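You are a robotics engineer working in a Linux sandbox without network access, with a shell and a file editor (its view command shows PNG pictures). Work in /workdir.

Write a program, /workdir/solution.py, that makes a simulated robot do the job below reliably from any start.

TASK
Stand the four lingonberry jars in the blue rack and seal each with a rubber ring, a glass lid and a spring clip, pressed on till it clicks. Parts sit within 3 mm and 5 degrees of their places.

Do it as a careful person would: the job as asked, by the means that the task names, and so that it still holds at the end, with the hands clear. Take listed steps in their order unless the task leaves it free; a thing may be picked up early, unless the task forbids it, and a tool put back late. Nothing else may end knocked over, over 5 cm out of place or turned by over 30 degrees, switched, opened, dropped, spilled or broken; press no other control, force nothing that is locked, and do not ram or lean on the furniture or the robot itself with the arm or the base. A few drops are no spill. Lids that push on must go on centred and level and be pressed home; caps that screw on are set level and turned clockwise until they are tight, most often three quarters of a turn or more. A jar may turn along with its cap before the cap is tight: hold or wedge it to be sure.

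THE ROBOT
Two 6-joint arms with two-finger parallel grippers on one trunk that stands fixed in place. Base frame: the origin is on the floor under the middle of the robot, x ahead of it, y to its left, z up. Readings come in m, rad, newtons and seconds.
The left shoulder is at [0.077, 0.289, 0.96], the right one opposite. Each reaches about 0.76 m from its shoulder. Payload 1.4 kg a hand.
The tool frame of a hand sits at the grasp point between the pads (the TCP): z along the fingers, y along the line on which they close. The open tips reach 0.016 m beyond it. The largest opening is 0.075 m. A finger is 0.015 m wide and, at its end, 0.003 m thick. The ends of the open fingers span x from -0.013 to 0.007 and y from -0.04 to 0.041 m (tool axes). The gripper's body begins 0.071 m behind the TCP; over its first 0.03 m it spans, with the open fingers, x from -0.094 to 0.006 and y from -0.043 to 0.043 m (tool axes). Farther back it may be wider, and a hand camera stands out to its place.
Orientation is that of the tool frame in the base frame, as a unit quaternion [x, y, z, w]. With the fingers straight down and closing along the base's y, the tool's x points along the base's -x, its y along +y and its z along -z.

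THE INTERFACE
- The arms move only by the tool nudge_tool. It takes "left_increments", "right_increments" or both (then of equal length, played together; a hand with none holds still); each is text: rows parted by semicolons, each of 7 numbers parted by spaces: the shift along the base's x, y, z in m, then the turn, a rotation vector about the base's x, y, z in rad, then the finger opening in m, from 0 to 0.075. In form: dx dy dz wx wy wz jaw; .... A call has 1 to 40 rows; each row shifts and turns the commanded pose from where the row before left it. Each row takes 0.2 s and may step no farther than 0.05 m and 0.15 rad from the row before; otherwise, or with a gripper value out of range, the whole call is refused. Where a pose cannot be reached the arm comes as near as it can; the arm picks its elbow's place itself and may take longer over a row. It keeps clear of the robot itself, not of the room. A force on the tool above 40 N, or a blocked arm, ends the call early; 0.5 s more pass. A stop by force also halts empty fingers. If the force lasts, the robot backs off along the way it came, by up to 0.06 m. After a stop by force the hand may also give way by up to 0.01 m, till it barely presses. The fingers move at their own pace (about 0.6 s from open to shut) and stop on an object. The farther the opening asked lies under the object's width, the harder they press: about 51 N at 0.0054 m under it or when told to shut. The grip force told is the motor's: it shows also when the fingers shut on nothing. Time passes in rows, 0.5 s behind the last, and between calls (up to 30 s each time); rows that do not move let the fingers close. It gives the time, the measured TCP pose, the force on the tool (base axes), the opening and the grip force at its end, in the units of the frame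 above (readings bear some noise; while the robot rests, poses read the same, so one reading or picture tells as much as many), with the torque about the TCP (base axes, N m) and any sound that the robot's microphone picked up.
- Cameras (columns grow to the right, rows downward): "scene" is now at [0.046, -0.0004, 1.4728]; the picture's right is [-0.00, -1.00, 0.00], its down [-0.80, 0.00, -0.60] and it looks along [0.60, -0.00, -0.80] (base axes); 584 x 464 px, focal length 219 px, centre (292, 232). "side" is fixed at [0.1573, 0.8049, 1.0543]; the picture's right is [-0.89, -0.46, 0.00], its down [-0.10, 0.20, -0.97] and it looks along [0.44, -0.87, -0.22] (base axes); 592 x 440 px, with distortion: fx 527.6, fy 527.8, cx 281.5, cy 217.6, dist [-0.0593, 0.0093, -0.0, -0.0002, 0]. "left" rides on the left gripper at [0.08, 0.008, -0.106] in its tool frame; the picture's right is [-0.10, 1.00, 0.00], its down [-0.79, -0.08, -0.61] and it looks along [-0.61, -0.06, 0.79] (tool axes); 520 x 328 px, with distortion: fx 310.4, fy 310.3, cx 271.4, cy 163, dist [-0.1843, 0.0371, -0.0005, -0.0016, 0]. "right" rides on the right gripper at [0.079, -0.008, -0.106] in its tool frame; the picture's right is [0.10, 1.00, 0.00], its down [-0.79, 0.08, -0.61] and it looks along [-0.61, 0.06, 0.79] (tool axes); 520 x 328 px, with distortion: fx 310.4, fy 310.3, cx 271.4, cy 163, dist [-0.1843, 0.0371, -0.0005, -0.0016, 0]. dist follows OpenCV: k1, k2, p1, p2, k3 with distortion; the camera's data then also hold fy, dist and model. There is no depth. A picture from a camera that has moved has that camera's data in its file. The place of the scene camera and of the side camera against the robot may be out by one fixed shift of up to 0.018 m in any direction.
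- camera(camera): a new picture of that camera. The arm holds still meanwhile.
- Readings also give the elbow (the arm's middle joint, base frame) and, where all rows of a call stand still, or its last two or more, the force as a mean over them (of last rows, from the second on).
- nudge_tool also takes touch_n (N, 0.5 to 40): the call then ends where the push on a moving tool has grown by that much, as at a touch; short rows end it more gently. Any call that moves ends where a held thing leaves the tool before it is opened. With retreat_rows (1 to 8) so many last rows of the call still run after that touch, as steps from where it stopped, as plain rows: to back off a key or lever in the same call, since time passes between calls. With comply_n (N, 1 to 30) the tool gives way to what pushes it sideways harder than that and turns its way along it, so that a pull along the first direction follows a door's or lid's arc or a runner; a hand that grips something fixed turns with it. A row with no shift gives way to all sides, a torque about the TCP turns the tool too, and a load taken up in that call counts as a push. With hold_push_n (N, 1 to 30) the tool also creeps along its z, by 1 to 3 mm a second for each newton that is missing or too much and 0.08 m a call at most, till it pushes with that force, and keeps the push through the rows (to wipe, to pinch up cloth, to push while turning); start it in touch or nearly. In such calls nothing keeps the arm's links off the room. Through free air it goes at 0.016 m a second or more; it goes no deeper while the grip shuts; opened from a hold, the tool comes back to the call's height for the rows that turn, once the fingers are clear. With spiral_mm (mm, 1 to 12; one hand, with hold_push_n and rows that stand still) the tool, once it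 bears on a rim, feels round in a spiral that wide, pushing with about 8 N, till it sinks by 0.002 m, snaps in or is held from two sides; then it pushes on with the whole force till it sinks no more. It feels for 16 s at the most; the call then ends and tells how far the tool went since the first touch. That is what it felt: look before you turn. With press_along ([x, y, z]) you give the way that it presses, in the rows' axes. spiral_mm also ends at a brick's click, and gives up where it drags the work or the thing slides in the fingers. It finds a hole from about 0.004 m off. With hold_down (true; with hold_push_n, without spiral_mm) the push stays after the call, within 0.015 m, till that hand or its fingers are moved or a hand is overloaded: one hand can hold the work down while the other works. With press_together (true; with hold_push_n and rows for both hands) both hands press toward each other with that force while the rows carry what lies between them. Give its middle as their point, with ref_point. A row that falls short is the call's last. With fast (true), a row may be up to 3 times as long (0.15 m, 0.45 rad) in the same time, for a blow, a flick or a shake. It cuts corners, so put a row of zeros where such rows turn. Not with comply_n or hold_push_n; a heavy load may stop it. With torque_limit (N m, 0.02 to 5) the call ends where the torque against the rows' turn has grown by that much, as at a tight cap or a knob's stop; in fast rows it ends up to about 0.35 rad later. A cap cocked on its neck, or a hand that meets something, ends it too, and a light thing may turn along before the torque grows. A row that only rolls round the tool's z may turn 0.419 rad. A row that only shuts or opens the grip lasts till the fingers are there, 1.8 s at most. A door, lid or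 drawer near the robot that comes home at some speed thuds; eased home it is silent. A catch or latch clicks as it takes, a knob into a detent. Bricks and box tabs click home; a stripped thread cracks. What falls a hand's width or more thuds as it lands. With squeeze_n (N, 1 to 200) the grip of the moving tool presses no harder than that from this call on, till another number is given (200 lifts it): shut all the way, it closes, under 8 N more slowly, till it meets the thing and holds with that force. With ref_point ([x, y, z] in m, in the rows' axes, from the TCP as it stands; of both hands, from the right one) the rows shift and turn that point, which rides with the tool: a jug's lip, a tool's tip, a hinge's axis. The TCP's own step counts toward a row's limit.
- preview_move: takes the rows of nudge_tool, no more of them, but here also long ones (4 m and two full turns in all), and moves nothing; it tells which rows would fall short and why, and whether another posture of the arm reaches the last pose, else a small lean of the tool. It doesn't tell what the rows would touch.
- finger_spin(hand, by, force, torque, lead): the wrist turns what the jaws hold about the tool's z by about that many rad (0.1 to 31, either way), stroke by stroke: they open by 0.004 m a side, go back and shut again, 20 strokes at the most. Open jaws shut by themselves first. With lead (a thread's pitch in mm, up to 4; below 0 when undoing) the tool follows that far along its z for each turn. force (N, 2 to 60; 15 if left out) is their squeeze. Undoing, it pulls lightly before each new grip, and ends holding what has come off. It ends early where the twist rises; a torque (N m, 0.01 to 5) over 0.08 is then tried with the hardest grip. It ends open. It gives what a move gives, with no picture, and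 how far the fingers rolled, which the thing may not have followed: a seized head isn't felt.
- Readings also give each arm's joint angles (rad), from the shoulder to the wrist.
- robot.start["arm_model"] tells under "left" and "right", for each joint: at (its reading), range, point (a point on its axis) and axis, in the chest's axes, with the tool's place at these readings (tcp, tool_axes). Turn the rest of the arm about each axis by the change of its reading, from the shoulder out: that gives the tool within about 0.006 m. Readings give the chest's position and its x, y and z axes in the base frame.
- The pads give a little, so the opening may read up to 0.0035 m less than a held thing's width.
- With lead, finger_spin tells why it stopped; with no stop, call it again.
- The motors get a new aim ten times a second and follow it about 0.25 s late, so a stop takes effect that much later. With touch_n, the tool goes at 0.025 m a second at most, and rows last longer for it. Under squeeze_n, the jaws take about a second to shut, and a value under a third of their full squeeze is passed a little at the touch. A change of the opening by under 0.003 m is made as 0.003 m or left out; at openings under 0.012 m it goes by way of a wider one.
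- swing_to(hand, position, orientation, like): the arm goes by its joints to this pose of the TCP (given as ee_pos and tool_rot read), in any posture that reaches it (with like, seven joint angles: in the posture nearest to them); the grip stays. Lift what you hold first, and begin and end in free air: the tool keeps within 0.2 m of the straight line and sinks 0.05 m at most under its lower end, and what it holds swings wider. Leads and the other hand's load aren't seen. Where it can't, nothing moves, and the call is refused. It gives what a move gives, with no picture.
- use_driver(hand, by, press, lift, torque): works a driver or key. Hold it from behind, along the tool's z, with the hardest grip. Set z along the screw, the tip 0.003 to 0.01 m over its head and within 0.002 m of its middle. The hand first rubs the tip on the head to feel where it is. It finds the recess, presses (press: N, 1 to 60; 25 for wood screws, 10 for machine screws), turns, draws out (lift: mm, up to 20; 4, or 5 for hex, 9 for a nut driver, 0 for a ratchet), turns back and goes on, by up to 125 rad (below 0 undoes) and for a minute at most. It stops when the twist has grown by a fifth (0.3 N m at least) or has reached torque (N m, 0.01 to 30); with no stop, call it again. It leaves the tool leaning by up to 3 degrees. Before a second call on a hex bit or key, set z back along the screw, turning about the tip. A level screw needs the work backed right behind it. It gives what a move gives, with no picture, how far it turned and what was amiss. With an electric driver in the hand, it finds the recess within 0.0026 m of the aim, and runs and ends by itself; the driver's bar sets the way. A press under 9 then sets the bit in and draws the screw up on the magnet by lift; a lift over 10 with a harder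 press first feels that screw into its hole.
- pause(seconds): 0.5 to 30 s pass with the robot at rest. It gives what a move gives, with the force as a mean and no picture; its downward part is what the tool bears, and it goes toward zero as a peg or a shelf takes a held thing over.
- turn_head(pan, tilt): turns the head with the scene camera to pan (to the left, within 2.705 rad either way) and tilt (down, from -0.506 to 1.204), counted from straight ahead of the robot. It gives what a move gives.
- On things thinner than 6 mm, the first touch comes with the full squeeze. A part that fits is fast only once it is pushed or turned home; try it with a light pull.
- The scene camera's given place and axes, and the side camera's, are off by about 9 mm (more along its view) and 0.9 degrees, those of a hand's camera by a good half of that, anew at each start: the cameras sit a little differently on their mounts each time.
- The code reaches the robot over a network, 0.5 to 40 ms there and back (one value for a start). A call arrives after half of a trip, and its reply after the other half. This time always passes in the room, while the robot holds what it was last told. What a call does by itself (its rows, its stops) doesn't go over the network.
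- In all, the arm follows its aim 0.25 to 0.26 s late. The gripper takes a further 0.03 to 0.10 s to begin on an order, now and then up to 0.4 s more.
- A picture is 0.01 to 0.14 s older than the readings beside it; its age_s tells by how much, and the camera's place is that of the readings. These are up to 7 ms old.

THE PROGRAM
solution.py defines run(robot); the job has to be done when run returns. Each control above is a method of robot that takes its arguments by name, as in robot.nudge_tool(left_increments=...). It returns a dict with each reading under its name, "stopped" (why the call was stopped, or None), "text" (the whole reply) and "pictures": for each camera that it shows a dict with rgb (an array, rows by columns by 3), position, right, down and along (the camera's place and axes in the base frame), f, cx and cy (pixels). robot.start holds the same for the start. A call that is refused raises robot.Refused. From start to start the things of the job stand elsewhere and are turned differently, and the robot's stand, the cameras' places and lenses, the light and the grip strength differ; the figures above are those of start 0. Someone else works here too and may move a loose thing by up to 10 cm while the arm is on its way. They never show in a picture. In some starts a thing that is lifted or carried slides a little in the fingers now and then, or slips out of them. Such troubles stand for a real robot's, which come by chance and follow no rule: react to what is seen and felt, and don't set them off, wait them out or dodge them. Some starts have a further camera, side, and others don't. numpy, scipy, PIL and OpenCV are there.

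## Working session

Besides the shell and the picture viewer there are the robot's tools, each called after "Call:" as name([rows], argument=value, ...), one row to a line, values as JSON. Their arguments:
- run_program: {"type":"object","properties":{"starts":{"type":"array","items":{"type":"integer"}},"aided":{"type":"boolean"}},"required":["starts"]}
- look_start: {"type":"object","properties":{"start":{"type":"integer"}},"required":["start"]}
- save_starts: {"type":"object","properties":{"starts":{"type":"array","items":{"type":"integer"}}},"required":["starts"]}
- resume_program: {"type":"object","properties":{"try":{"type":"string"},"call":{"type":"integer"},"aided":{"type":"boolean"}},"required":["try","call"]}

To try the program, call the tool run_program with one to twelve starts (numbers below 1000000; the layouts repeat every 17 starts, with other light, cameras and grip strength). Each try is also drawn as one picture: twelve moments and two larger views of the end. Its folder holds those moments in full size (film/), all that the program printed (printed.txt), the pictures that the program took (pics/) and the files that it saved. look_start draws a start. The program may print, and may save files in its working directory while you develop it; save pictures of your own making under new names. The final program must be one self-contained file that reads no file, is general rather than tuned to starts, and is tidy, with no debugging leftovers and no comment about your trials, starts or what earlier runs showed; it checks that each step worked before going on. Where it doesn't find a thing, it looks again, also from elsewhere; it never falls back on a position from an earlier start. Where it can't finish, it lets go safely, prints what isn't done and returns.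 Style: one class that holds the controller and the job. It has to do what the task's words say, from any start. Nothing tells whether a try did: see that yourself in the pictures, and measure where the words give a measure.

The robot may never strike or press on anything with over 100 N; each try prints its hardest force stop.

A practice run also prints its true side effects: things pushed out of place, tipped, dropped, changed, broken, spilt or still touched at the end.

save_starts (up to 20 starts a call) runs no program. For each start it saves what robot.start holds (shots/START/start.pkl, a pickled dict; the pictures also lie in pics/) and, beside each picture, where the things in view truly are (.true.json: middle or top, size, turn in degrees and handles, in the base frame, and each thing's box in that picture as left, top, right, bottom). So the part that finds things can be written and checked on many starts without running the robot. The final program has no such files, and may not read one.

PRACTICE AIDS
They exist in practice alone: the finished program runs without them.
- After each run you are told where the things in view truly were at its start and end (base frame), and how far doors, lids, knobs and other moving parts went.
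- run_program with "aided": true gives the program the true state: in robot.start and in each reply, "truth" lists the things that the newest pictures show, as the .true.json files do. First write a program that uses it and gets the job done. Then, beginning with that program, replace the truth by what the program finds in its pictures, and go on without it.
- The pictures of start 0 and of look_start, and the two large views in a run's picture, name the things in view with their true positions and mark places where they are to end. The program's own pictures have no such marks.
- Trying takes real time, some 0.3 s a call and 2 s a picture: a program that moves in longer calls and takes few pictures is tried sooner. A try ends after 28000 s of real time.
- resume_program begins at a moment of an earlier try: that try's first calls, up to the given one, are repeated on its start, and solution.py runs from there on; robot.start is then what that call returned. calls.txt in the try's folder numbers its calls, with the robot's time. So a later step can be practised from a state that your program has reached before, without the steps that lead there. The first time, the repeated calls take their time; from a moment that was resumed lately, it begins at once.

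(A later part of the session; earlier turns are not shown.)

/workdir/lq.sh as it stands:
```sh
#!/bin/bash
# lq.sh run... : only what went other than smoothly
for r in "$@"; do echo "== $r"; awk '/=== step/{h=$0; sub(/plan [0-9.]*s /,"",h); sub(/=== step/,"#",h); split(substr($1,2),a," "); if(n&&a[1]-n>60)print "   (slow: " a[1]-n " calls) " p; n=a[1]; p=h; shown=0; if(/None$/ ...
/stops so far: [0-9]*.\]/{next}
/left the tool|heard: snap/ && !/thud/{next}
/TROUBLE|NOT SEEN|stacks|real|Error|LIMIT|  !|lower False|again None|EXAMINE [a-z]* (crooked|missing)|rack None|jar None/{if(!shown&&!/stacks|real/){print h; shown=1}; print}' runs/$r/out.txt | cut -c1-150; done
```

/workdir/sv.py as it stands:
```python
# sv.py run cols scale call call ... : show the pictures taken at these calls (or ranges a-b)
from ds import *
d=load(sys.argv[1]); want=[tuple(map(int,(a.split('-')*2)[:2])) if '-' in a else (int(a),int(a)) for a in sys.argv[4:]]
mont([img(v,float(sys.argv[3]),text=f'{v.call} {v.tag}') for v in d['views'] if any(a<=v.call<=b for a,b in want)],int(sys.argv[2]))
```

Call:
run_program(starts=[68,53,20,55,23,75], aided=true)

```text
start 68: the program ran to its end; ended at 1299 s after 772 calls; force stops 0; side effects: none; picture: runs/063_start68/film.png
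truly, at the start (base frame, m): preserving rack middle [0.513, -0.068, 0.759], turned -87.0 degrees; lingonberry jar middle [0.678, 0.33, 0.768], turned 80.0 degrees; rubber ring middle [0.56, 0.13, 0.767], turned -90.0 degrees; glass lid middle [0.64, 0.208, 0.746], turned -118.0 degrees; lingonberry jar middle [0.636, -0.449, 0.776], turned 135.0 degrees; rubber ring middle [0.551, -0.249, 0.767], turned -87.0 degrees; glass lid middle [0.578, -0.322, 0.756], turned 74.0 degrees; lingonberry jar middle [0.392, 0.347, 0.786], turned -90.0 degrees; rubber ring middle [0.39, 0.13, 0.767], turned -90.0 degrees; glass lid middle [0.475, 0.33, 0.756], turned -90.0 degrees; lingonberry jar middle [0.393, -0.459, 0.786], turned -87.0 degrees; rubber ring middle [0.381, -0.259, 0.767], turned -87.0 degrees; glass lid middle [0.478, -0.454, 0.756], turned -87.0 degrees; spring clip middle [0.468, 0.217, 0.772], turned 122.0 degrees; spring clip middle [0.472, -0.251, 0.772], turned -62.0 degrees; spring clip middle [0.359, 0.205, 0.77], turned -115.0 degrees
truly, at the end (base frame, m): preserving rack middle [0.513, -0.068, 0.759], turned -87.0 degrees; lingonberry jar middle [0.461, -0.021, 0.784], turned 1.0 degrees; rubber ring middle [0.461, -0.021, 0.813], turned -88.0 degrees; glass lid middle [0.561, -0.015, 0.821], turned -111.0 degrees; lingonberry jar middle [0.561, -0.015, 0.784], turned -180.0 degrees; rubber ring middle [0.565, -0.116, 0.813], turned -51.0 degrees; glass lid middle [0.467, -0.121, 0.821], turned 144.0 degrees; lingonberry jar middle [0.467, -0.121, 0.784], turned -144.0 degrees; rubber ring middle [0.561, -0.015, 0.813], turned -78.0 degrees; glass lid middle [0.461, -0.02, 0.821], turned -118.0 degrees; lingonberry jar middle [0.565, -0.116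, 0.784], turned -41.0 degrees; rubber ring middle [0.468, -0.121, 0.813], turned -83.0 degrees; glass lid middle [0.566, -0.115, 0.821], turned -46.0 degrees; spring clip middle [0.455, -0.022, 0.826], turned 94.0 degrees; spring clip middle [0.57, -0.111, 0.826], turned -48.0 degrees; spring clip middle [0.566, -0.02, 0.826], turned -132.0 degrees

start 53: the program ran to its end; ended at 1094 s after 649 calls; force stops 0; side effects: none; picture: runs/063_start53/film.png
truly, at the start (base frame, m): preserving rack middle [0.43, 0.096, 0.759], turned -98.0 degrees; lingonberry jar middle [0.557, 0.508, 0.786], turned -81.0 degrees; rubber ring middle [0.553, 0.289, 0.767], turned -93.0 degrees; glass lid middle [0.539, 0.41, 0.756], turned 178.0 degrees; lingonberry jar middle [0.573, -0.301, 0.786], turned -111.0 degrees; rubber ring middle [0.56, -0.1, 0.767], turned -90.0 degrees; glass lid middle [0.619, -0.207, 0.753], turned 161.0 degrees; lingonberry jar middle [0.358, 0.506, 0.786], turned 0.0 degrees; rubber ring middle [0.383, 0.298, 0.767], turned -93.0 degrees; glass lid middle [0.479, 0.493, 0.756], turned -93.0 degrees; lingonberry jar middle [0.384, -0.411, 0.768], turned -173.0 degrees; rubber ring middle [0.39, -0.1, 0.767], turned -90.0 degrees; glass lid middle [0.475, -0.3, 0.756], turned -90.0 degrees; spring clip middle [0.474, 0.293, 0.772], turned -93.0 degrees; spring clip middle [0.439, -0.212, 0.772], turned 176.0 degrees; spring clip middle [0.354, 0.42, 0.77], turned -73.0 degrees
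truly, at the end (base frame, m): preserving rack middle [0.43, 0.096, 0.759], turned -98.0 degrees; lingonberry jar middle [0.388, 0.152, 0.784], turned -115.0 degrees; rubber ring middle [0.486, 0.14, 0.813], turned -111.0 degrees; glass lid middle [0.388, 0.152, 0.821], turned 154.0 degrees; lingonberry jar middle [0.473, 0.04, 0.784], turned -72.0 degrees; rubber ring middle [0.374, 0.052, 0.813], turned -79.0 degrees; glass lid middle [0.472, 0.04, 0.821], turned -156.0 degrees; lingonberry jar middle [0.486, 0.14, 0.784], turned -58.0 degrees; rubber ring middle [0.473, 0.04, 0.813], turned -130.0 degrees; glass lid middle [0.485, 0.14, 0.821], turned -141.0 degrees; lingonberry jar middle [0.375, 0.052, 0.784], turned 38.0 degrees; rubber ring middle [0.388, 0.151, 0.813], turned -47.0 degrees; glass lid middle [0.375, 0.053, 0.821], turned -26.0 degrees; spring clip middle [0.394, 0.149, 0.826], turned -118.0 degrees; spring clip middle [0.378, 0.047, 0.826], turned -150.0 degrees; spring clip middle [0.491, 0.135, 0.826], turned -131.0 degrees

start 20: the program ran to its end; ended at 1801 s after 1019 calls; force stops 2, the hardest at 40 N; side effects: none; picture: runs/063_start20/film.png
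truly, at the start (base frame, m): preserving rack middle [0.401, 0.039, 0.759], turned -87.0 degrees; lingonberry jar middle [0.522, 0.457, 0.776], turned -79.0 degrees; rubber ring middle [0.465, 0.237, 0.767], turned -84.0 degrees; glass lid middle [0.497, 0.327, 0.756], turned 147.0 degrees; lingonberry jar middle [0.451, -0.343, 0.786], turned -88.0 degrees; rubber ring middle [0.444, -0.143, 0.767], turned -88.0 degrees; glass lid middle [0.564, -0.249, 0.746], turned 128.0 degrees; lingonberry jar middle [0.29, 0.437, 0.786], turned 92.0 degrees; rubber ring middle [0.296, 0.22, 0.767], turned -84.0 degrees; glass lid middle [0.382, 0.455, 0.756], turned -149.0 degrees; lingonberry jar middle [0.256, -0.455, 0.768], turned -6.0 degrees; rubber ring middle [0.274, -0.149, 0.767], turned -88.0 degrees; glass lid middle [0.357, -0.362, 0.756], turned 104.0 degrees; spring clip middle [0.387, 0.229, 0.772], turned -84.0 degrees; spring clip middle [0.367, -0.197, 0.772], turned 7.0 degrees; spring clip middle [0.307, 0.334, 0.772], turned 87.0 degrees
truly, at the end (base frame, m): preserving rack middle [0.401, 0.039, 0.759], turned -87.0 degrees; lingonberry jar middle [0.448, 0.091, 0.784], turned -124.0 degrees; rubber ring middle [0.447, 0.09, 0.813], turned -151.0 degrees; glass lid middle [0.448, 0.09, 0.821], turned 104.0 degrees; lingonberry jar middle [0.455, -0.008, 0.784], turned -89.0 degrees; rubber ring middle [0.348, 0.087, 0.813], turned -62.0 degrees; glass lid middle [0.454, -0.008, 0.821], turned 116.0 degrees; lingonberry jar middle [0.348, 0.086, 0.784], turned -15.0 degrees; rubber ring middle [0.354, -0.014, 0.813], turned -89.0 degrees; glass lid middle [0.348, 0.087, 0.821], turned 144.0 degrees; lingonberry jar middle [0.354, -0.014, 0.784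], turned 52.0 degrees; rubber ring middle [0.454, -0.008, 0.813], turned -95.0 degrees; glass lid middle [0.354, -0.014, 0.821], turned 156.0 degrees; spring clip middle [0.397, 0.005, 0.774], turned -74.0 degrees; spring clip middle [0.344, 0.091, 0.826], turned 41.0 degrees; spring clip middle [0.556, 0.085, 0.756], turned 131.0 degrees

start 55: the program ran to its end; ended at 1073 s after 643 calls; force stops 0; side effects: none; picture: runs/063_start55/film.png
truly, at the start (base frame, m): preserving rack middle [0.392, -0.046, 0.759], turned -90.0 degrees; lingonberry jar middle [0.577, 0.333, 0.768], turned -89.0 degrees; rubber ring middle [0.46, 0.13, 0.767], turned -90.0 degrees; glass lid middle [0.517, 0.169, 0.754], turned -93.0 degrees; lingonberry jar middle [0.378, -0.377, 0.786], turned -88.0 degrees; rubber ring middle [0.463, -0.257, 0.767], turned -89.0 degrees; glass lid middle [0.495, -0.374, 0.756], turned 70.0 degrees; lingonberry jar middle [0.29, 0.368, 0.786], turned 150.0 degrees; rubber ring middle [0.29, 0.13, 0.767], turned -90.0 degrees; glass lid middle [0.263, 0.251, 0.756], turned 130.0 degrees; lingonberry jar middle [0.269, -0.493, 0.786], turned 31.0 degrees; rubber ring middle [0.293, -0.26, 0.767], turned -89.0 degrees; glass lid middle [0.53, -0.458, 0.753], turned 17.0 degrees; spring clip middle [0.382, 0.13, 0.772], turned -90.0 degrees; spring clip middle [0.437, -0.463, 0.772], turned -151.0 degrees; spring clip middle [0.372, 0.237, 0.772], turned -136.0 degrees
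truly, at the end (base frame, m): preserving rack middle [0.392, -0.046, 0.759], turned -90.0 degrees; lingonberry jar middle [0.443, 0.004, 0.784], turned -151.0 degrees; rubber ring middle [0.342, 0.004, 0.813], turned -130.0 degrees; glass lid middle [0.443, -0.095, 0.821], turned -140.0 degrees; lingonberry jar middle [0.443, -0.095, 0.784], turned -49.0 degrees; rubber ring middle [0.344, -0.097, 0.813], turned -68.0 degrees; glass lid middle [0.343, -0.096, 0.821], turned 100.0 degrees; lingonberry jar middle [0.342, 0.003, 0.784], turned 86.0 degrees; rubber ring middle [0.443, 0.005, 0.813], turned -122.0 degrees; glass lid middle [0.342, 0.002, 0.821], turned 156.0 degrees; lingonberry jar middle [0.344, -0.096, 0.784], turned 141.0 degrees; rubber ring middle [0.443, -0.095, 0.813], turned -99.0 degrees; glass lid middle [0.443, 0.005, 0.821], turned 62.0 degrees; spring clip middle [0.35, -0.099, 0.826], turned -116.0 degrees; spring clip middle [0.449, -0.096, 0.826], turned -100.0 degrees; spring clip middle [0.445, -0.002, 0.826], turned -159.0 degrees

start 23: the program ran to its end; ended at 1960 s after 1124 calls; force stops 0; side effects: none; picture: runs/063_start23/film.png
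truly, at the start (base frame, m): preserving rack middle [0.425, -0.11, 0.759], turned 82.0 degrees; lingonberry jar middle [0.602, 0.298, 0.776], turned -112.0 degrees; rubber ring middle [0.504, 0.114, 0.767], turned -84.0 degrees; glass lid middle [0.517, 0.202, 0.756], turned 169.0 degrees; lingonberry jar middle [0.494, -0.5, 0.786], turned -90.0 degrees; rubber ring middle [0.492, -0.3, 0.767], turned -90.0 degrees; glass lid middle [0.407, -0.402, 0.756], turned 53.0 degrees; lingonberry jar middle [0.314, 0.296, 0.786], turned -84.0 degrees; rubber ring middle [0.335, 0.097, 0.767], turned -84.0 degrees; glass lid middle [0.399, 0.304, 0.756], turned -84.0 degrees; lingonberry jar middle [0.28, -0.615, 0.768], turned -6.0 degrees; rubber ring middle [0.322, -0.302, 0.767], turned -90.0 degrees; glass lid middle [0.409, -0.501, 0.756], turned -90.0 degrees; spring clip middle [0.426, 0.106, 0.772], turned -84.0 degrees; spring clip middle [0.596, -0.445, 0.762], turned -85.0 degrees; spring clip middle [0.328, 0.202, 0.772], turned -34.0 degrees
truly, at the end (base frame, m): preserving rack middle [0.426, -0.111, 0.759], turned 82.0 degrees; lingonberry jar middle [0.369, -0.153, 0.784], turned -175.0 degrees; rubber ring middle [0.384, -0.055, 0.813], turned -102.0 degrees; glass lid middle [0.366, -0.139, 0.827], turned -66.0 degrees; lingonberry jar middle [0.468, -0.166, 0.784], turned -45.0 degrees; rubber ring middle [0.369, -0.152, 0.813], turned -78.0 degrees; glass lid middle [0.469, -0.165, 0.821], turned 90.0 degrees; lingonberry jar middle [0.384, -0.054, 0.784], turned -132.0 degrees; rubber ring middle [0.468, -0.167, 0.813], turned -112.0 degrees; glass lid middle [0.385, -0.054, 0.821], turned -132.0 degrees; lingonberry jar middle [0.483,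 -0.068, 0.784], turned 128.0 degrees; rubber ring middle [0.483, -0.068, 0.813], turned 3.0 degrees; glass lid middle [0.484, -0.068, 0.821], turned -29.0 degrees; spring clip middle [0.474, -0.169, 0.826], turned -118.0 degrees; spring clip middle [0.489, -0.064, 0.826], turned -54.0 degrees; spring clip middle [0.391, -0.053, 0.826], turned -77.0 degrees

start 75: the program ran to its end; ended at 1167 s after 713 calls; force stops 0; side effects: none; picture: runs/063_start75/film.png
truly, at the start (base frame, m): preserving rack middle [0.443, 0.04, 0.759], turned 80.0 degrees; lingonberry jar middle [0.671, 0.453, 0.768], turned -88.0 degrees; rubber ring middle [0.56, 0.23, 0.767], turned -90.0 degrees; glass lid middle [0.582, 0.334, 0.756], turned -78.0 degrees; lingonberry jar middle [0.655, -0.254, 0.776], turned 142.0 degrees; rubber ring middle [0.56, -0.15, 0.767], turned -90.0 degrees; glass lid middle [0.552, -0.207, 0.756], turned 55.0 degrees; lingonberry jar middle [0.39, 0.43, 0.786], turned -90.0 degrees; rubber ring middle [0.39, 0.23, 0.767], turned -90.0 degrees; glass lid middle [0.48, 0.477, 0.756], turned 147.0 degrees; lingonberry jar middle [0.348, -0.379, 0.786], turned -6.0 degrees; rubber ring middle [0.39, -0.15, 0.767], turned -90.0 degrees; glass lid middle [0.475, -0.35, 0.756], turned -90.0 degrees; spring clip middle [0.482, 0.23, 0.772], turned -90.0 degrees; spring clip middle [0.577, -0.358, 0.772], turned -63.0 degrees; spring clip middle [0.456, 0.34, 0.772], turned 169.0 degrees
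truly, at the end (base frame, m): preserving rack middle [0.443, 0.04, 0.759], turned 80.0 degrees; lingonberry jar middle [0.403, 0.097, 0.784], turned -102.0 degrees; rubber ring middle [0.5, 0.081, 0.813], turned -92.0 degrees; glass lid middle [0.403, 0.097, 0.821], turned -110.0 degrees; lingonberry jar middle [0.5, 0.081, 0.784], turned 177.0 degrees; rubber ring middle [0.483, -0.018, 0.813], turned -123.0 degrees; glass lid middle [0.387, 0.0, 0.821], turned 16.0 degrees; lingonberry jar middle [0.386, 0.0, 0.784], turned -151.0 degrees; rubber ring middle [0.403, 0.097, 0.813], turned -83.0 degrees; glass lid middle [0.5, 0.081, 0.821], turned 70.0 degrees; lingonberry jar middle [0.484, -0.017, 0.784], turned 44.0 degrees; rubber ring middle [0.386, 0.0, 0.813], turned -33.0 degrees; glass lid middle [0.484, -0.017, 0.821], turned -47.0 degrees; spring clip middle [0.507, 0.081, 0.826], turned -91.0 degrees; spring clip middle [0.488, -0.012, 0.826], turned -38.0 degrees; spring clip middle [0.399, 0.092, 0.826], turned 149.0 degrees
```

```bash
cd /workdir; ./lq.sh 063_start68 063_start53 063_start55 063_start75 063_start20 063_start23 | cut -c1-170; grep -h -B1 -A3 "SET DOWN jar" runs/063_*/out.txt | cut -c1-150
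```

```text
== 063_start68
[79 142s] # 2 jar known 3 right [ 0.629 -0.46   0.735] tilt 1.1 cost 1.5 lean 30 yaw -16 side 0
[83 154s]  NOT SEEN [ 0.6287 -0.4603  0.7346] tilt 1.1 score 0.58 ([0.636, -0.449, 0.776], 0)
[101 183s]  rack None
[190 341s] # 6 ring known 4 left [0.555 0.124 0.766] tilt 3.0 cost 0.2 lean 15 yaw -20 side -1
[278 484s]  EXAMINE ring crooked tilt 11.5 0.90 (-0.6 3.0 5.1) truth (0.819, 12, '(-2.0 2.0)')
   (slow: 102 calls) [190 341s] # 6 ring known 4 left [0.555 0.124 0.766] tilt 3.0 cost 0.2 lean 15 yaw -20 side -1
   (slow: 84 calls) [292 513s] # 7 ring known 3 right [0.387 0.128 0.766] tilt 1.5 cost 0.8 lean 25 yaw 53 side -1
[470 792s] # 10 lid known 4 right [ 0.574 -0.331  0.742] tilt 3.8 cost 0.5 lean 20 yaw -33 side 0
[473 799s]  NOT SEEN [ 0.5744 -0.3312  0.7415] tilt 3.8 score 0.89 ([0.489, -0.324, 0.756], 0)
[476 802s]  NOT SEEN [ 0.5744 -0.3312  0.7415] tilt 3.8 score 0.89 ([0.489, -0.324, 0.756], 0)
[479 805s] TROUBLE the lid is not where it was
[531 891s] # 13 lid known 2 left [0.479 0.323 0.745] tilt 5.7 cost 0.2 lean 15 yaw -12 side 0
[558 936s]  EXAMINE lid crooked tilt 0.2 0.85 (2.2 -0.5 1.2) truth (0.821, 0, '(1.0 0.0)')
[635 1070s] # 16 clip known 3 right [0.357 0.207 0.744] tilt 10.7 cost 1.2 lean 30 yaw 60 side 0
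[661 1120s]   ! right ['stopped in row 3 (right hand): the arm was blocked; the commanded pose is now the measured one']
[667 1127s]  EXAMINE clip crooked tilt 0.3 0.67 (1.3 -2.6 0.1) truth (0.827, 0, '(0.4 0.2)')
[772 1299s] stacks [4, 4, 4, 4]
[772 1299s] real 1765
== 063_start53
[174 299s] # 6 ring known 4 right [ 0.547 -0.099  0.766] tilt 0.8 cost 0.3 lean 15 yaw 52 side -1
[213 361s]  EXAMINE ring crooked tilt 9.0 0.96 (-0.2 0.6 2.1) truth (0.818, 8, '(-1.0 -1.0)')
[320 537s] # 9 ring known 1 left [ 0.379 -0.1    0.766] tilt 2.5 cost 0.0 lean 10 yaw -36 side -1
[380 633s]  EXAMINE ring crooked tilt 9.0 0.97 (-0.3 0.8 2.6) truth (0.818, 9, '(-1.0 1.0)')
   (slow: 72 calls) [320 537s] # 9 ring known 1 left [ 0.379 -0.1    0.766] tilt 2.5 cost 0.0 lean 10 yaw -36 side -1
[440 734s] # 12 lid known 2 right [ 0.464 -0.298  0.742] tilt 2.9 cost 0.1 lean 5 yaw -15 side 0
[465 777s]  EXAMINE lid crooked tilt 15.1 0.76 (2.7 4.2 1.7) truth (0.824, 5, '(1.0 1.0)')
[477 800s]  jar None
[536 900s] # 15 clip known 3 left [ 0.341 -0.193  0.743] tilt 8.8 cost 0.4 lean 20 yaw -60 side 0
[557 944s]  lower False load off seat (11.7 -6.2 15.4)
[576 972s] # 16 clip known 2 left [0.334 0.418 0.748] tilt 10.5 cost 0.0 lean 5 yaw 23 side 0
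[600 1019s]  lower False load off seat (7.8 -4.1 18.0)
[649 1094s] stacks [4, 4, 4, 4]
[649 1094s] real 1506
== 063_start55
[271 464s] # 8 ring known 2 right [ 0.286 -0.261  0.766] tilt 4.3 cost 0.2 lean 5 yaw 40 side 1
[308 523s]  EXAMINE ring crooked tilt 7.9 0.91 (0.2 1.5 2.4) truth (0.817, 9, '(0.0 1.0)')
   (slow: 71 calls) [321 546s] # 9 ring known 1 right [ 0.457 -0.262  0.766] tilt 2.6 cost 0.0 lean 10 yaw 5 side -1
[416 698s] # 11 lid known 3 right [ 0.493 -0.374  0.741] tilt 4.8 cost 0.8 lean 20 yaw 5 side 0
[439 735s]  jar None
[496 834s] # 14 clip known 4 left [0.357 0.247 0.747] tilt 1.8 cost 0.0 lean 10 yaw -10 side 0
[501 843s]  again None
[501 843s] TROUBLE the clip is not where it was
[533 893s] # 16 clip known 3 left [0.36  0.246 0.75 ] tilt 0.1 cost 0.3 lean 10 yaw -55 side 0
[536 900s]  NOT SEEN [0.3601 0.2459 0.7497] tilt 0.1 score 0.67 ([0.431, 0.272, 0.772], 0)
[539 904s]  NOT SEEN [0.3601 0.2459 0.7497] tilt 0.1 score 0.67 ([0.431, 0.272, 0.772], 0)
[542 907s] TROUBLE the clip is not where it was
[643 1073s] stacks [4, 4, 4, 4]
[643 1073s] real 1528
== 063_start75
[146 261s] # 5 jar known 1 left [0.413 0.425 0.758] tilt 0.7 cost 0.3 lean 10 yaw 19 side 0
[159 283s] TROUBLE the jar is not in the hand
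[164 288s] # 6 jar known 1 None
[164 288s] # 6 jar known 1 None
[170 294s]  NOT SEEN [0.4707 0.3391 0.7447] tilt 2.1 score 0.72 ([0.525, 0.291, 0.772], 0)
[357 592s] # 12 ring known 1 right [ 0.395 -0.163  0.766] tilt 2.1 cost 0.0 lean 10 yaw 22 side -1
[423 694s] TROUBLE the ring doesn't come off its seat
   (slow: 68 calls) [357 592s] # 12 ring known 1 right [ 0.395 -0.163  0.766] tilt 2.1 cost 0.0 lean 10 yaw 22 side -1
[425 696s] # 13 ring known 1 right [ 0.4   -0.16   0.766] tilt 0.2 cost 0.3 lean 10 yaw -23 side -1
[464 759s]  EXAMINE ring crooked tilt 7.8 0.94 (-2.2 -0.7 3.8) truth (0.818, 8, '(-1.0 -1.0)')
[529 869s] # 16 lid known 2 left [0.498 0.468 0.743] tilt 20.2 cost 0.3 lean 15 yaw 51 side 0
[550 908s]  lower False load off seat (2.8 -1.7 6.4)
[713 1167s] stacks [4, 4, 4, 4]
[713 1167s] real 1663
== 063_start20
[153 271s] # 5 jar known 1 right [ 0.453 -0.334  0.762] tilt 0.2 cost 0.3 lean 10 yaw -5 side 0
[165 292s] TROUBLE the jar is not in the hand
[170 297s]  NOT SEEN [ 0.4466 -0.2047  0.75  ] tilt 0.0 score 0.73 ([0.45, -0.299, 0.786], 0)
[235 405s] # 8 ring known 3 left [ 0.263 -0.145  0.766] tilt 2.5 cost 0.0 lean 10 yaw -65 side -1
[259 448s]  NOT SEEN [ 0.2774 -0.1549  0.766 ] tilt 31.0 score 0.73 ([0.332, -0.128, 0.751], 180)
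[262 451s]  NOT SEEN [ 0.2774 -0.1549  0.766 ] tilt 31.0 score 0.73 ([0.332, -0.128, 0.751], 180)
[266 460s] TROUBLE the ring is not where it was
   (slow: 61 calls) [296 510s] # 10 ring known 2 left [0.447 0.257 0.766] tilt 2.5 cost 0.0 lean 10 yaw -6 side -1
[357 607s] # 11 ring known 1 left [0.28  0.236 0.766] tilt 2.9 cost 0.1 lean 10 yaw -46 side -1
[397 668s]  EXAMINE ring crooked tilt 12.4 0.87 (1.1 -8.5 7.9) truth (0.819, 14, '(2.0 -6.0)')
[579 971s] # 18 clip known 2 left [0.36  0.244 0.739] tilt 1.8 cost 0.0 lean 10 yaw -11 side 0
[596 1005s]   ! left ['stopped in row 12 (left hand): the force on the tool passed its limit at 40 N (the readings are from after the']
[596 1005s] TROUBLE the arm was stopped: stopped in row 12 (left hand): the force on the tool passed its limit at 40 N (the readings are from after th
[606 1024s] # 19 clip known 2 left [0.291 0.349 0.746] tilt 4.6 cost 0.2 lean 10 yaw 42 side 0
[623 1052s]   ! left ["left hand out of reach, approached as far as the arm can: row 5 (row 5: the arm can't take that pose from this"]
[623 1052s] TROUBLE the arm was stopped: out of reach
[640 1083s] # 20 clip known 2 left [0.368 0.236 0.75 ] tilt 0.4 cost 0.3 lean 10 yaw -57 side 0
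[678 1155s]   ! left ['stopped in row 2 (left hand): the force on the tool passed its limit at 40 N (the readings are from after the ']
[680 1157s]   ! left ["left hand out of reach, approached as far as the arm can: row 1 (row 1: the arm can't take that pose from this"]
[684 1162s]  EXAMINE clip missing tilt 0.0 0.67 (-0.8 -7.6 0.8) truth (0.774, 15, '(-64.1 11.3)')
[690 1172s]  EXAMINE clip missing tilt 0.0 0.67 (-2.0 -5.8 0.8) truth (0.774, 15, '(-64.1 11.3)')
   (slow: 61 calls) [640 1083s] # 20 clip known 2 left [0.368 0.236 0.75 ] tilt 0.4 cost 0.3 lean 10 yaw -57 side 0
[701 1194s] # 21 clip known 1 left [0.261 0.357 0.744] tilt 9.1 cost 0.7 lean 0 yaw -44 side 0
[729 1250s]  lower False load off seat (1.9 -10.2 16.6)
[744 1275s]   ! left ['stopped in row 3 (left hand): the arm was blocked; the commanded pose is now the measured one']
[750 1282s]  EXAMINE clip missing tilt 0.0 0.73 (-2.2 -2.3 -1.2) truth (0.826, 0, '(-99.9 -4.8)')
[756 1292s]  EXAMINE clip missing tilt 0.0 0.73 (-2.8 -1.5 -1.2) truth (0.826, 0, '(-99.9 -4.8)')
   (slow: 64 calls) [701 1194s] # 21 clip known 1 left [0.261 0.357 0.744] tilt 9.1 cost 0.7 lean 0 yaw -44 side 0
[765 1303s] # 22 clip known 0 None
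[820 1413s] # 23 clip known 0 None
[873 1515s] # 24 clip known 1 right [ 0.507 -0.201  0.742] tilt 34.4 cost 2.0 lean 30 yaw -2 side 0
[877 1527s]  NOT SEEN [ 0.5074 -0.2005  0.7423] tilt 34.4 score 0.60 ([0.397, 0.005, 0.774], 15)
[880 1530s]  NOT SEEN [ 0.5074 -0.2005  0.7423] tilt 34.4 score 0.60 ([0.397, 0.005, 0.774], 15)
[889 1544s] TROUBLE the clip is not where it was
[891 1548s] # 25 clip known 0 None
[891 1548s] # 26 clip known 0 None
[946 1656s] # 27 clip known 0 None
[1001 1770s] # 28 clip known 1 right [ 0.556 -0.118  0.74 ] tilt 32.8 cost 3.5 lean 40 yaw 5 side 0
[1004 1778s]  NOT SEEN [ 0.5558 -0.1182  0.7398] tilt 32.8 score 0.55 ([0.397, 0.005, 0.774], 15)
[1007 1780s]  NOT SEEN [ 0.5558 -0.1182  0.7398] tilt 32.8 score 0.55 ([0.397, 0.005, 0.774], 15)
[1016 1793s] TROUBLE the clip is not where it was
[1018 1798s] # 29 clip known 1 None
[1018 1798s] # 29 clip known 1 None
[1019 1801s] TROUBLE Well 3: not done, it lacks clip
[1019 1801s] TROUBLE Well 4: not done, it lacks clip
[1019 1801s] stacks [4, 4, 3, 3]
[1019 1801s] real 2479
== 063_start23
[349 622s] # 9 ring known 1 left [0.492 0.112 0.766] tilt 2.9 cost 0.0 lean 10 yaw -23 side 1
[392 692s]  EXAMINE ring crooked tilt 10.5 0.97 (-5.2 0.2 5.0) truth (0.819, 11, '(-1.0 3.0)')
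[407 722s] # 10 lid known 4 right [ 0.392 -0.51   0.746] tilt 2.2 cost 0.0 lean 10 yaw -32 side 0
[429 765s]  lower False load off seat (5.5 3.2 7.7)
[472 838s] # 12 lid known 2 left [0.508 0.198 0.742] tilt 5.1 cost 0.5 lean 20 yaw -13 side 0
[498 882s]  EXAMINE lid missing tilt 0.0 0.74 (-3.0 -3.3 0.6) truth (0.754, 180, '(-39.0 63.0)')
[504 890s]  EXAMINE lid missing tilt 0.0 0.74 (-1.9 -3.8 0.6) truth (0.754, 180, '(-39.0 63.0)')
[508 899s] # 13 lid known 2 left [0.388 0.302 0.749] tilt 4.9 cost 0.0 lean 10 yaw 0 side 0
[528 938s]  lower False load off seat (2.8 -2.9 6.0)
[540 957s] # 14 lid known 1 right [ 0.319 -0.094  0.749] tilt 0.2 cost 3.2 lean 20 yaw 23 side 0
[562 1000s]  lower False load off seat (3.6 1.6 5.9)
[568 1010s]  lower False load off seat (2.5 1.2 6.1)
[574 1021s]  lower False load off seat (5.3 3.7 5.5)
[580 1031s]  lower False load off seat (-1.4 0.4 5.4)
[585 1039s]  lower False load off seat (-0.9 3.8 5.6)
[592 1052s]  lower False load off seat (2.2 -1.6 5.4)
[593 1053s] TROUBLE the lid doesn't go down onto its seat
[604 1070s]  EXAMINE lid missing tilt 0.8 0.79 (-39.9 64.5 -66.8) truth (0.754, 180, '(-38.0 66.0)')
[610 1078s]  EXAMINE lid missing tilt 0.8 0.79 (-39.0 66.9 -66.8) truth (0.754, 180, '(-38.0 66.0)')
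   (slow: 73 calls) [540 957s] # 14 lid known 1 right [ 0.319 -0.094  0.749] tilt 0.2 cost 3.2 lean 20 yaw 23 side 0
[613 1080s] # 15 lid known 1 right [ 0.322 -0.09   0.75 ] tilt 0.3 cost 2.9 lean 20 yaw 24 side 0
[632 1115s]  lower False load off seat (3.9 1.9 6.5)
[637 1123s]  lower False load off seat (2.1 1.8 7.1)
[642 1131s]  lower False load off seat (6.7 4.2 6.5)
[647 1139s]  lower False load off seat (0.1 0.4 5.2)
[654 1152s]  lower False load off seat (1.4 3.5 5.3)
[733 1281s] # 18 clip known 2 right [ 0.38  -0.301  0.747] tilt 0.7 cost 0.0 lean 10 yaw -0 side 0
[768 1331s]  EXAMINE clip crooked tilt 0.7 0.63 (-1.1 1.3 3.2) truth (0.826, 0, '(98.4 -12.0)')
[768 1331s] # 19 clip known 2 right [ 0.36  -0.155  0.808] tilt 0.7 cost 0.1 lean 10 yaw 56 side 0
[804 1384s]  EXAMINE clip crooked tilt 0.7 0.60 (-2.0 -0.7 3.6) truth (0.826, 0, '(98.4 -12.0)')
[804 1384s] # 20 clip known 2 left [0.312 0.197 0.749] tilt 2.0 cost 0.0 lean 10 yaw -22 side 0
[808 1393s]  NOT SEEN [0.3125 0.1968 0.7493] tilt 2.0 score 0.70 ([0.387, 0.169, 0.772], 0)
[811 1396s]  NOT SEEN [0.3125 0.1968 0.7493] tilt 2.0 score 0.70 ([0.387, 0.169, 0.772], 0)
[815 1403s] TROUBLE the clip is not where it was
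[817 1407s] # 21 clip known 2 left [ 0.359 -0.157  0.808] tilt 0.7 cost 0.7 lean 25 yaw -57 side 0
[846 1459s]   ! left ['stopped in row 3 (left hand): the arm was blocked; the commanded pose is now the measured one']
[852 1465s]  EXAMINE clip missing tilt 0.0 0.59 (1.7 -6.8 2.1) truth (0.826, 0, '(99.4 -13.0)')
[858 1474s]  EXAMINE clip missing tilt 0.0 0.59 (0.7 -7.8 2.1) truth (0.826, 0, '(99.4 -13.0)')
[899 1547s] # 23 clip known 1 None
[899 1547s] # 23 clip known 1 None
[903 1556s]  NOT SEEN [ 0.6758 -0.0698  0.7425] tilt 34.5 score 0.64 ([0.489, -0.064, 0.826], 0)
   (slow: 65 calls) [899 1547s] # 23 clip known 1 None
[964 1665s] # 24 clip known 0 None
[1014 1757s] # 25 clip known 0 None
[1014 1757s] # 26 clip known 0 None
[1070 1862s] # 27 clip known 0 None
[1123 1956s] # 28 clip known 0 None
[1123 1956s] # 28 clip known 0 None
[1124 1960s] TROUBLE Well 1: not done, it lacks clip
[1124 1960s] stacks [3, 4, 4, 4]
[1124 1960s] real 2735
[147 259s]  free place (np.float64(0.0), array([ 0.4518, -0.3336,  0.75  ]), np.float64(-0.08567304525924672)) 3 0.0s
[153 271s]  SET DOWN jar [ 0.453 -0.334  0.762] tilt 0.2 lean 20 calls 6
[153 271s] === step 5 jar known 1 plan 0.2s right [ 0.453 -0.334  0.762] tilt 0.2 cost 0.3 lean 10 yaw -5 side 0
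[156 276s]  seen [ 0.4508 -0.334   0.7496] tilt 0.3 score 0.73 ([0.451, -0.342, 0.786], 0)
[159 282s]  again (1.4 0.5 0.0)
--
[174 331s]  free place (np.float64(0.0), array([ 0.4798, -0.5101,  0.75  ]), np.float64(-0.4639747833493899)) 3 0.0s
[183 350s]  SET DOWN jar [ 0.482 -0.511  0.753] tilt 0.4 lean 26 calls 9
[183 350s] === step 5 jar known 1 plan 0.2s right [ 0.482 -0.511  0.753] tilt 0.4 cost 0.3 lean 10 yaw -27 side 0
[186 354s]  seen [ 0.4839 -0.5123  0.75  ] tilt 0.3 score 0.72 ([0.496, -0.501, 0.786], 0)
[189 360s]  again (-1.6 1.5 0.0)
--
[136 231s]  free place (np.float64(0.0), array([ 0.375 , -0.4055,  0.75  ]), np.float64(-0.32304390956256995)) 3 0.0s
[148 254s]  SET DOWN jar [ 0.379 -0.407  0.74 ] tilt 0.9 lean 32 calls 12
[148 254s] === step 5 jar known 1 plan 0.2s right [ 0.379 -0.407  0.74 ] tilt 0.9 cost 0.3 lean 10 yaw -18 side 0
[151 259s]  seen [ 0.3761 -0.406   0.7398] tilt 0.1 score 0.73 ([0.388, -0.409, 0.776], 0)
[153 262s]  again (1.4 -0.9 0.0)
--
[141 248s]  free place (np.float64(0.0832521654178251), array([0.5724, 0.3367, 0.75  ]), np.float64(0.0714229113410383)) 3 0.0s
[151 266s]  SET DOWN jar [0.575 0.338 0.747] tilt 0.5 lean 21 calls 10
[151 266s] === step 5 jar known 1 plan 0.3s left [0.575 0.338 0.747] tilt 0.5 cost 0.6 lean 15 yaw 4 side 0
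[154 270s]  seen [0.575  0.3355 0.7399] tilt 0.3 score 0.77 ([0.581, 0.329, 0.776], 0)
[156 274s]  again (1.8 -0.5 0.0)
--
[154 278s]  free place (np.float64(3.6548402678855707), array([0.5716, 0.3115, 0.75  ]), np.float64(0.022465518163707683)) 3 0.0s
[163 295s]  SET DOWN jar [0.575 0.312 0.753] tilt 0.8 lean 39 calls 9
[163 295s] === step 5 jar known 1 plan 0.2s left [0.575 0.312 0.753] tilt 0.8 cost 0.4 lean 15 yaw 1 side 0
[166 300s]  seen [0.5697 0.3145 0.7496] tilt 0.3 score 0.76 ([0.565, 0.324, 0.786], 0)
[168 304s]  again (2.4 -0.6 0.0)
--
[138 246s]  free place (np.float64(0.0), array([0.4089, 0.4227, 0.75  ]), np.float64(0.3381750302409201)) 3 0.0s
[146 261s]  SET DOWN jar [0.413 0.425 0.758] tilt 0.7 lean 23 calls 8
[146 261s] === step 5 jar known 1 plan 0.2s left [0.413 0.425 0.758] tilt 0.7 cost 0.3 lean 10 yaw 19 side 0
[149 266s]  seen [0.4098 0.4218 0.7493] tilt 0.2 score 0.73 ([0.393, 0.43, 0.786], 0)
[152 272s]  again (2.6 0.0 0.0)
--
[189 327s]  free place (np.float64(0.0), array([0.4314, 0.3364, 0.75  ]), np.float64(0.09764338650379227)) 4 0.0s
[195 338s]  SET DOWN jar [0.434 0.336 0.764] tilt 0.3 lean 11 calls 6
[195 338s] === step 8 jar known 1 plan 0.2s left [0.434 0.336 0.764] tilt 0.3 cost 0.3 lean 10 yaw 6 side 0
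[198 342s]  seen [0.4359 0.3343 0.7491] tilt 0.2 score 0.71 ([0.42, 0.342, 0.786], 0)
[200 346s]  again (2.0 -0.4 0.0)
```

```bash
cd /workdir && awk -F'[][ ]' '($2>=579 && $2<=760)' runs/063_start20/out.txt | cut -c1-210; python3 sv.py 063_start20 5 0.6 586-690
```

```text
[579 971s]  EXAMINE clip seated tilt 0.2 0.68 (0.4 -0.6 -1.6) truth (0.826, 0, '(-6.7 99.4)')
[579 971s] === step 18 clip known 2 plan 0.8s left [0.36  0.244 0.739] tilt 1.8 cost 0.0 lean 10 yaw -11 side 0
[583 981s]  seen [0.3678 0.2373 0.7496] tilt 0.0 score 0.66 ([0.39, 0.23, 0.772], 0)
[585 984s]  again (0.8 -1.1 0.0)
[586 988s]  in err (0.5 0.6 -0.5)
[591 994s]  load (9.8 0.4 48.2) d (0.3 0.4 2.3) pitch 9.3 roll -0.6 score 0.70/0.33 w 0.0143
[594 1000s]  load (9.8 0.4 48.2) d (0.6 -0.3 0.5) pitch 10.6 roll -0.4 score 0.64/0.65 w 0.0143
[594 1000s]  jar ('(5.9 -9.4 0.3)', 0.75)
[596 1005s]   ! left ['stopped in row 12 (left hand): the force on the tool passed its limit at 40 N (the readings are from after the']
[596 1005s] TROUBLE the arm was stopped: stopped in row 12 (left hand): the force on the tool passed its limit at 40 N (the readings are from after the stop); the commanded pose is now the measured one
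[606 1024s]  SET DOWN clip [0.368 0.236 0.75 ] tilt 0.4 lean 9 calls 10
[606 1024s] === step 19 clip known 2 plan 0.7s left [0.291 0.349 0.746] tilt 4.6 cost 0.2 lean 10 yaw 42 side 0
[609 1030s]  seen [0.2994 0.3415 0.7498] tilt 0.1 score 0.71 ([0.31, 0.335, 0.772], 0)
[612 1034s]  again (-0.3 -0.0 0.0)
[613 1038s]  in err (-1.3 0.4 1.9)
[618 1043s]  load (8.4 0.5 51.3) d (-0.6 0.5 2.9) pitch 8.9 roll -1.0 score 0.72/0.35 w 0.0143
[621 1049s]  load (6.7 -0.0 51.3) d (-1.7 -0.5 0.1) pitch 6.2 roll -0.1 score 0.67/0.58 w 0.0143
[621 1049s]  jar ('(4.9 -7.9 1.5)', 0.77)
[623 1052s]   ! left ["left hand out of reach, approached as far as the arm can: row 5 (row 5: the arm can't take that pose from this"]
[623 1052s] TROUBLE the arm was stopped: out of reach
[634 1074s]  SET DOWN clip [0.261 0.357 0.744] tilt 9.1 lean 6 calls 11
[640 1083s]  jar ('(0.5 -6.1 0.5)', 0.63)
[640 1083s]  EXAMINE lid seated tilt 0.1 0.88 (-2.7 -4.5 3.4) truth (0.821, 0, '(0.0 0.0)')
[640 1083s] === step 20 clip known 2 plan 0.7s left [0.368 0.236 0.75 ] tilt 0.4 cost 0.3 lean 10 yaw -57 side 0
[643 1090s]  seen [0.3686 0.2396 0.7497] tilt 0.1 score 0.69 ([0.389, 0.23, 0.772], 0)
[646 1096s]  seen [0.3674 0.2355 0.7497] tilt 0.1 score 0.74 ([0.389, 0.23, 0.772], 0)
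[649 1102s]  seen [0.3688 0.2391 0.7498] tilt 0.1 score 0.67 ([0.389, 0.23, 0.772], 0)
[654 1114s]  again (-0.8 -4.8 0.0)
[656 1119s]  in err (-9.8 9.0 1.7)
[661 1124s]  load (2.4 1.0 51.6) d (0.9 1.0 2.2) pitch 3.0 roll -1.3 score 0.75/0.11 w 0.0145
[664 1130s]  load (2.4 1.0 51.6) d (-0.0 -0.0 -0.3) pitch 2.5 roll -1.2 score 0.67/0.67 w 0.0145
[664 1130s]  jar ('(3.6 -5.9 -1.2)', 0.71)
[669 1139s]  load (2.4 1.0 51.6) d (0.4 -0.2 -0.3) pitch 3.8 roll -1.0 score 0.70/0.71 w 0.0145
[669 1139s]  jar ('(-0.8 -7.6 0.8)', 0.64)
[673 1149s]  lower True load off seat (-59.9 15.5 -32.2)
[678 1155s]   ! left ['stopped in row 2 (left hand): the force on the tool passed its limit at 40 N (the readings are from after the ']
[679 1155s]  press  steps 5 before (-49.8 17.2 -28.1) moved (-15.0 1.5 -12.1)
[680 1157s]   ! left ["left hand out of reach, approached as far as the arm can: row 1 (row 1: the arm can't take that pose from this"]
[684 1162s]  EXAMINE clip missing tilt 0.0 0.67 (-0.8 -7.6 0.8) truth (0.774, 15, '(-64.1 11.3)')
[690 1172s]  EXAMINE clip missing tilt 0.0 0.67 (-2.0 -5.8 0.8) truth (0.774, 15, '(-64.1 11.3)')
[694 1180s]  survey {'jar': 4, 'ring': 4, 'lid': 4, 'clip': 3}
[698 1190s]  survey {'jar': 4, 'ring': 4, 'lid': 4, 'clip': 3}
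[701 1194s]  survey {'jar': 4, 'ring': 4, 'lid': 4, 'clip': 3}
[701 1194s] === step 21 clip known 1 plan 0.5s left [0.261 0.357 0.744] tilt 9.1 cost 0.7 lean 0 yaw -44 side 0
[704 1202s]  seen [0.2444 0.366  0.7409] tilt 10.8 score 0.57 ([0.255, 0.362, 0.768], 12)
[707 1207s]  seen [0.2454 0.3685 0.7377] tilt 10.0 score 0.73 ([0.255, 0.362, 0.768], 12)
[711 1214s]  again (0.6 -0.1 0.0)
[712 1218s]  in err (8.8 1.3 7.1)
[717 1224s]  load (-12.7 -0.0 48.8) d (-7.2 -0.0 -4.0) pitch -27.4 roll 0.4 score 0.65/0.28 w 0.0143
[720 1230s]  load (-12.9 -0.8 42.2) d (-0.2 -0.8 -6.6) pitch -37.5 roll 1.6 score 0.67/0.60 w 0.0143
[720 1230s]  jar ('(-1.5 -2.0 -0.3)', 0.58)
[725 1239s]  load (-10.5 -1.0 44.1) d (2.5 -0.2 1.9) pitch -30.9 roll 1.9 score 0.72/0.66 w 0.0143
[725 1239s]  jar ('(-4.0 -4.0 -0.8)', 0.62)
[729 1250s]  lower False load off seat (1.9 -10.2 16.6)
[734 1258s]  load (-10.5 -1.0 44.1) d (-0.9 -0.2 -1.1) pitch -33.5 roll 2.3 score 0.73/0.69 w 0.0143
[734 1258s]  jar ('(-2.2 -2.3 -1.2)', 0.79)
[738 1268s]  lower True load off seat (2.0 -7.1 4.9)
[744 1275s]   ! left ['stopped in row 3 (left hand): the arm was blocked; the commanded pose is now the measured one']
[745 1276s]  press  steps 6 before (1.5 -4.4 9.2) moved (-0.0 18.2 -5.6)
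[750 1282s]  EXAMINE clip missing tilt 0.0 0.73 (-2.2 -2.3 -1.2) truth (0.826, 0, '(-99.9 -4.8)')
[756 1292s]  EXAMINE clip missing tilt 0.0 0.73 (-2.8 -1.5 -1.2) truth (0.826, 0, '(-99.9 -4.8)')
[759 1295s]  survey {'jar': 4, 'ring': 4, 'lid': 4, 'clip': 2}
```

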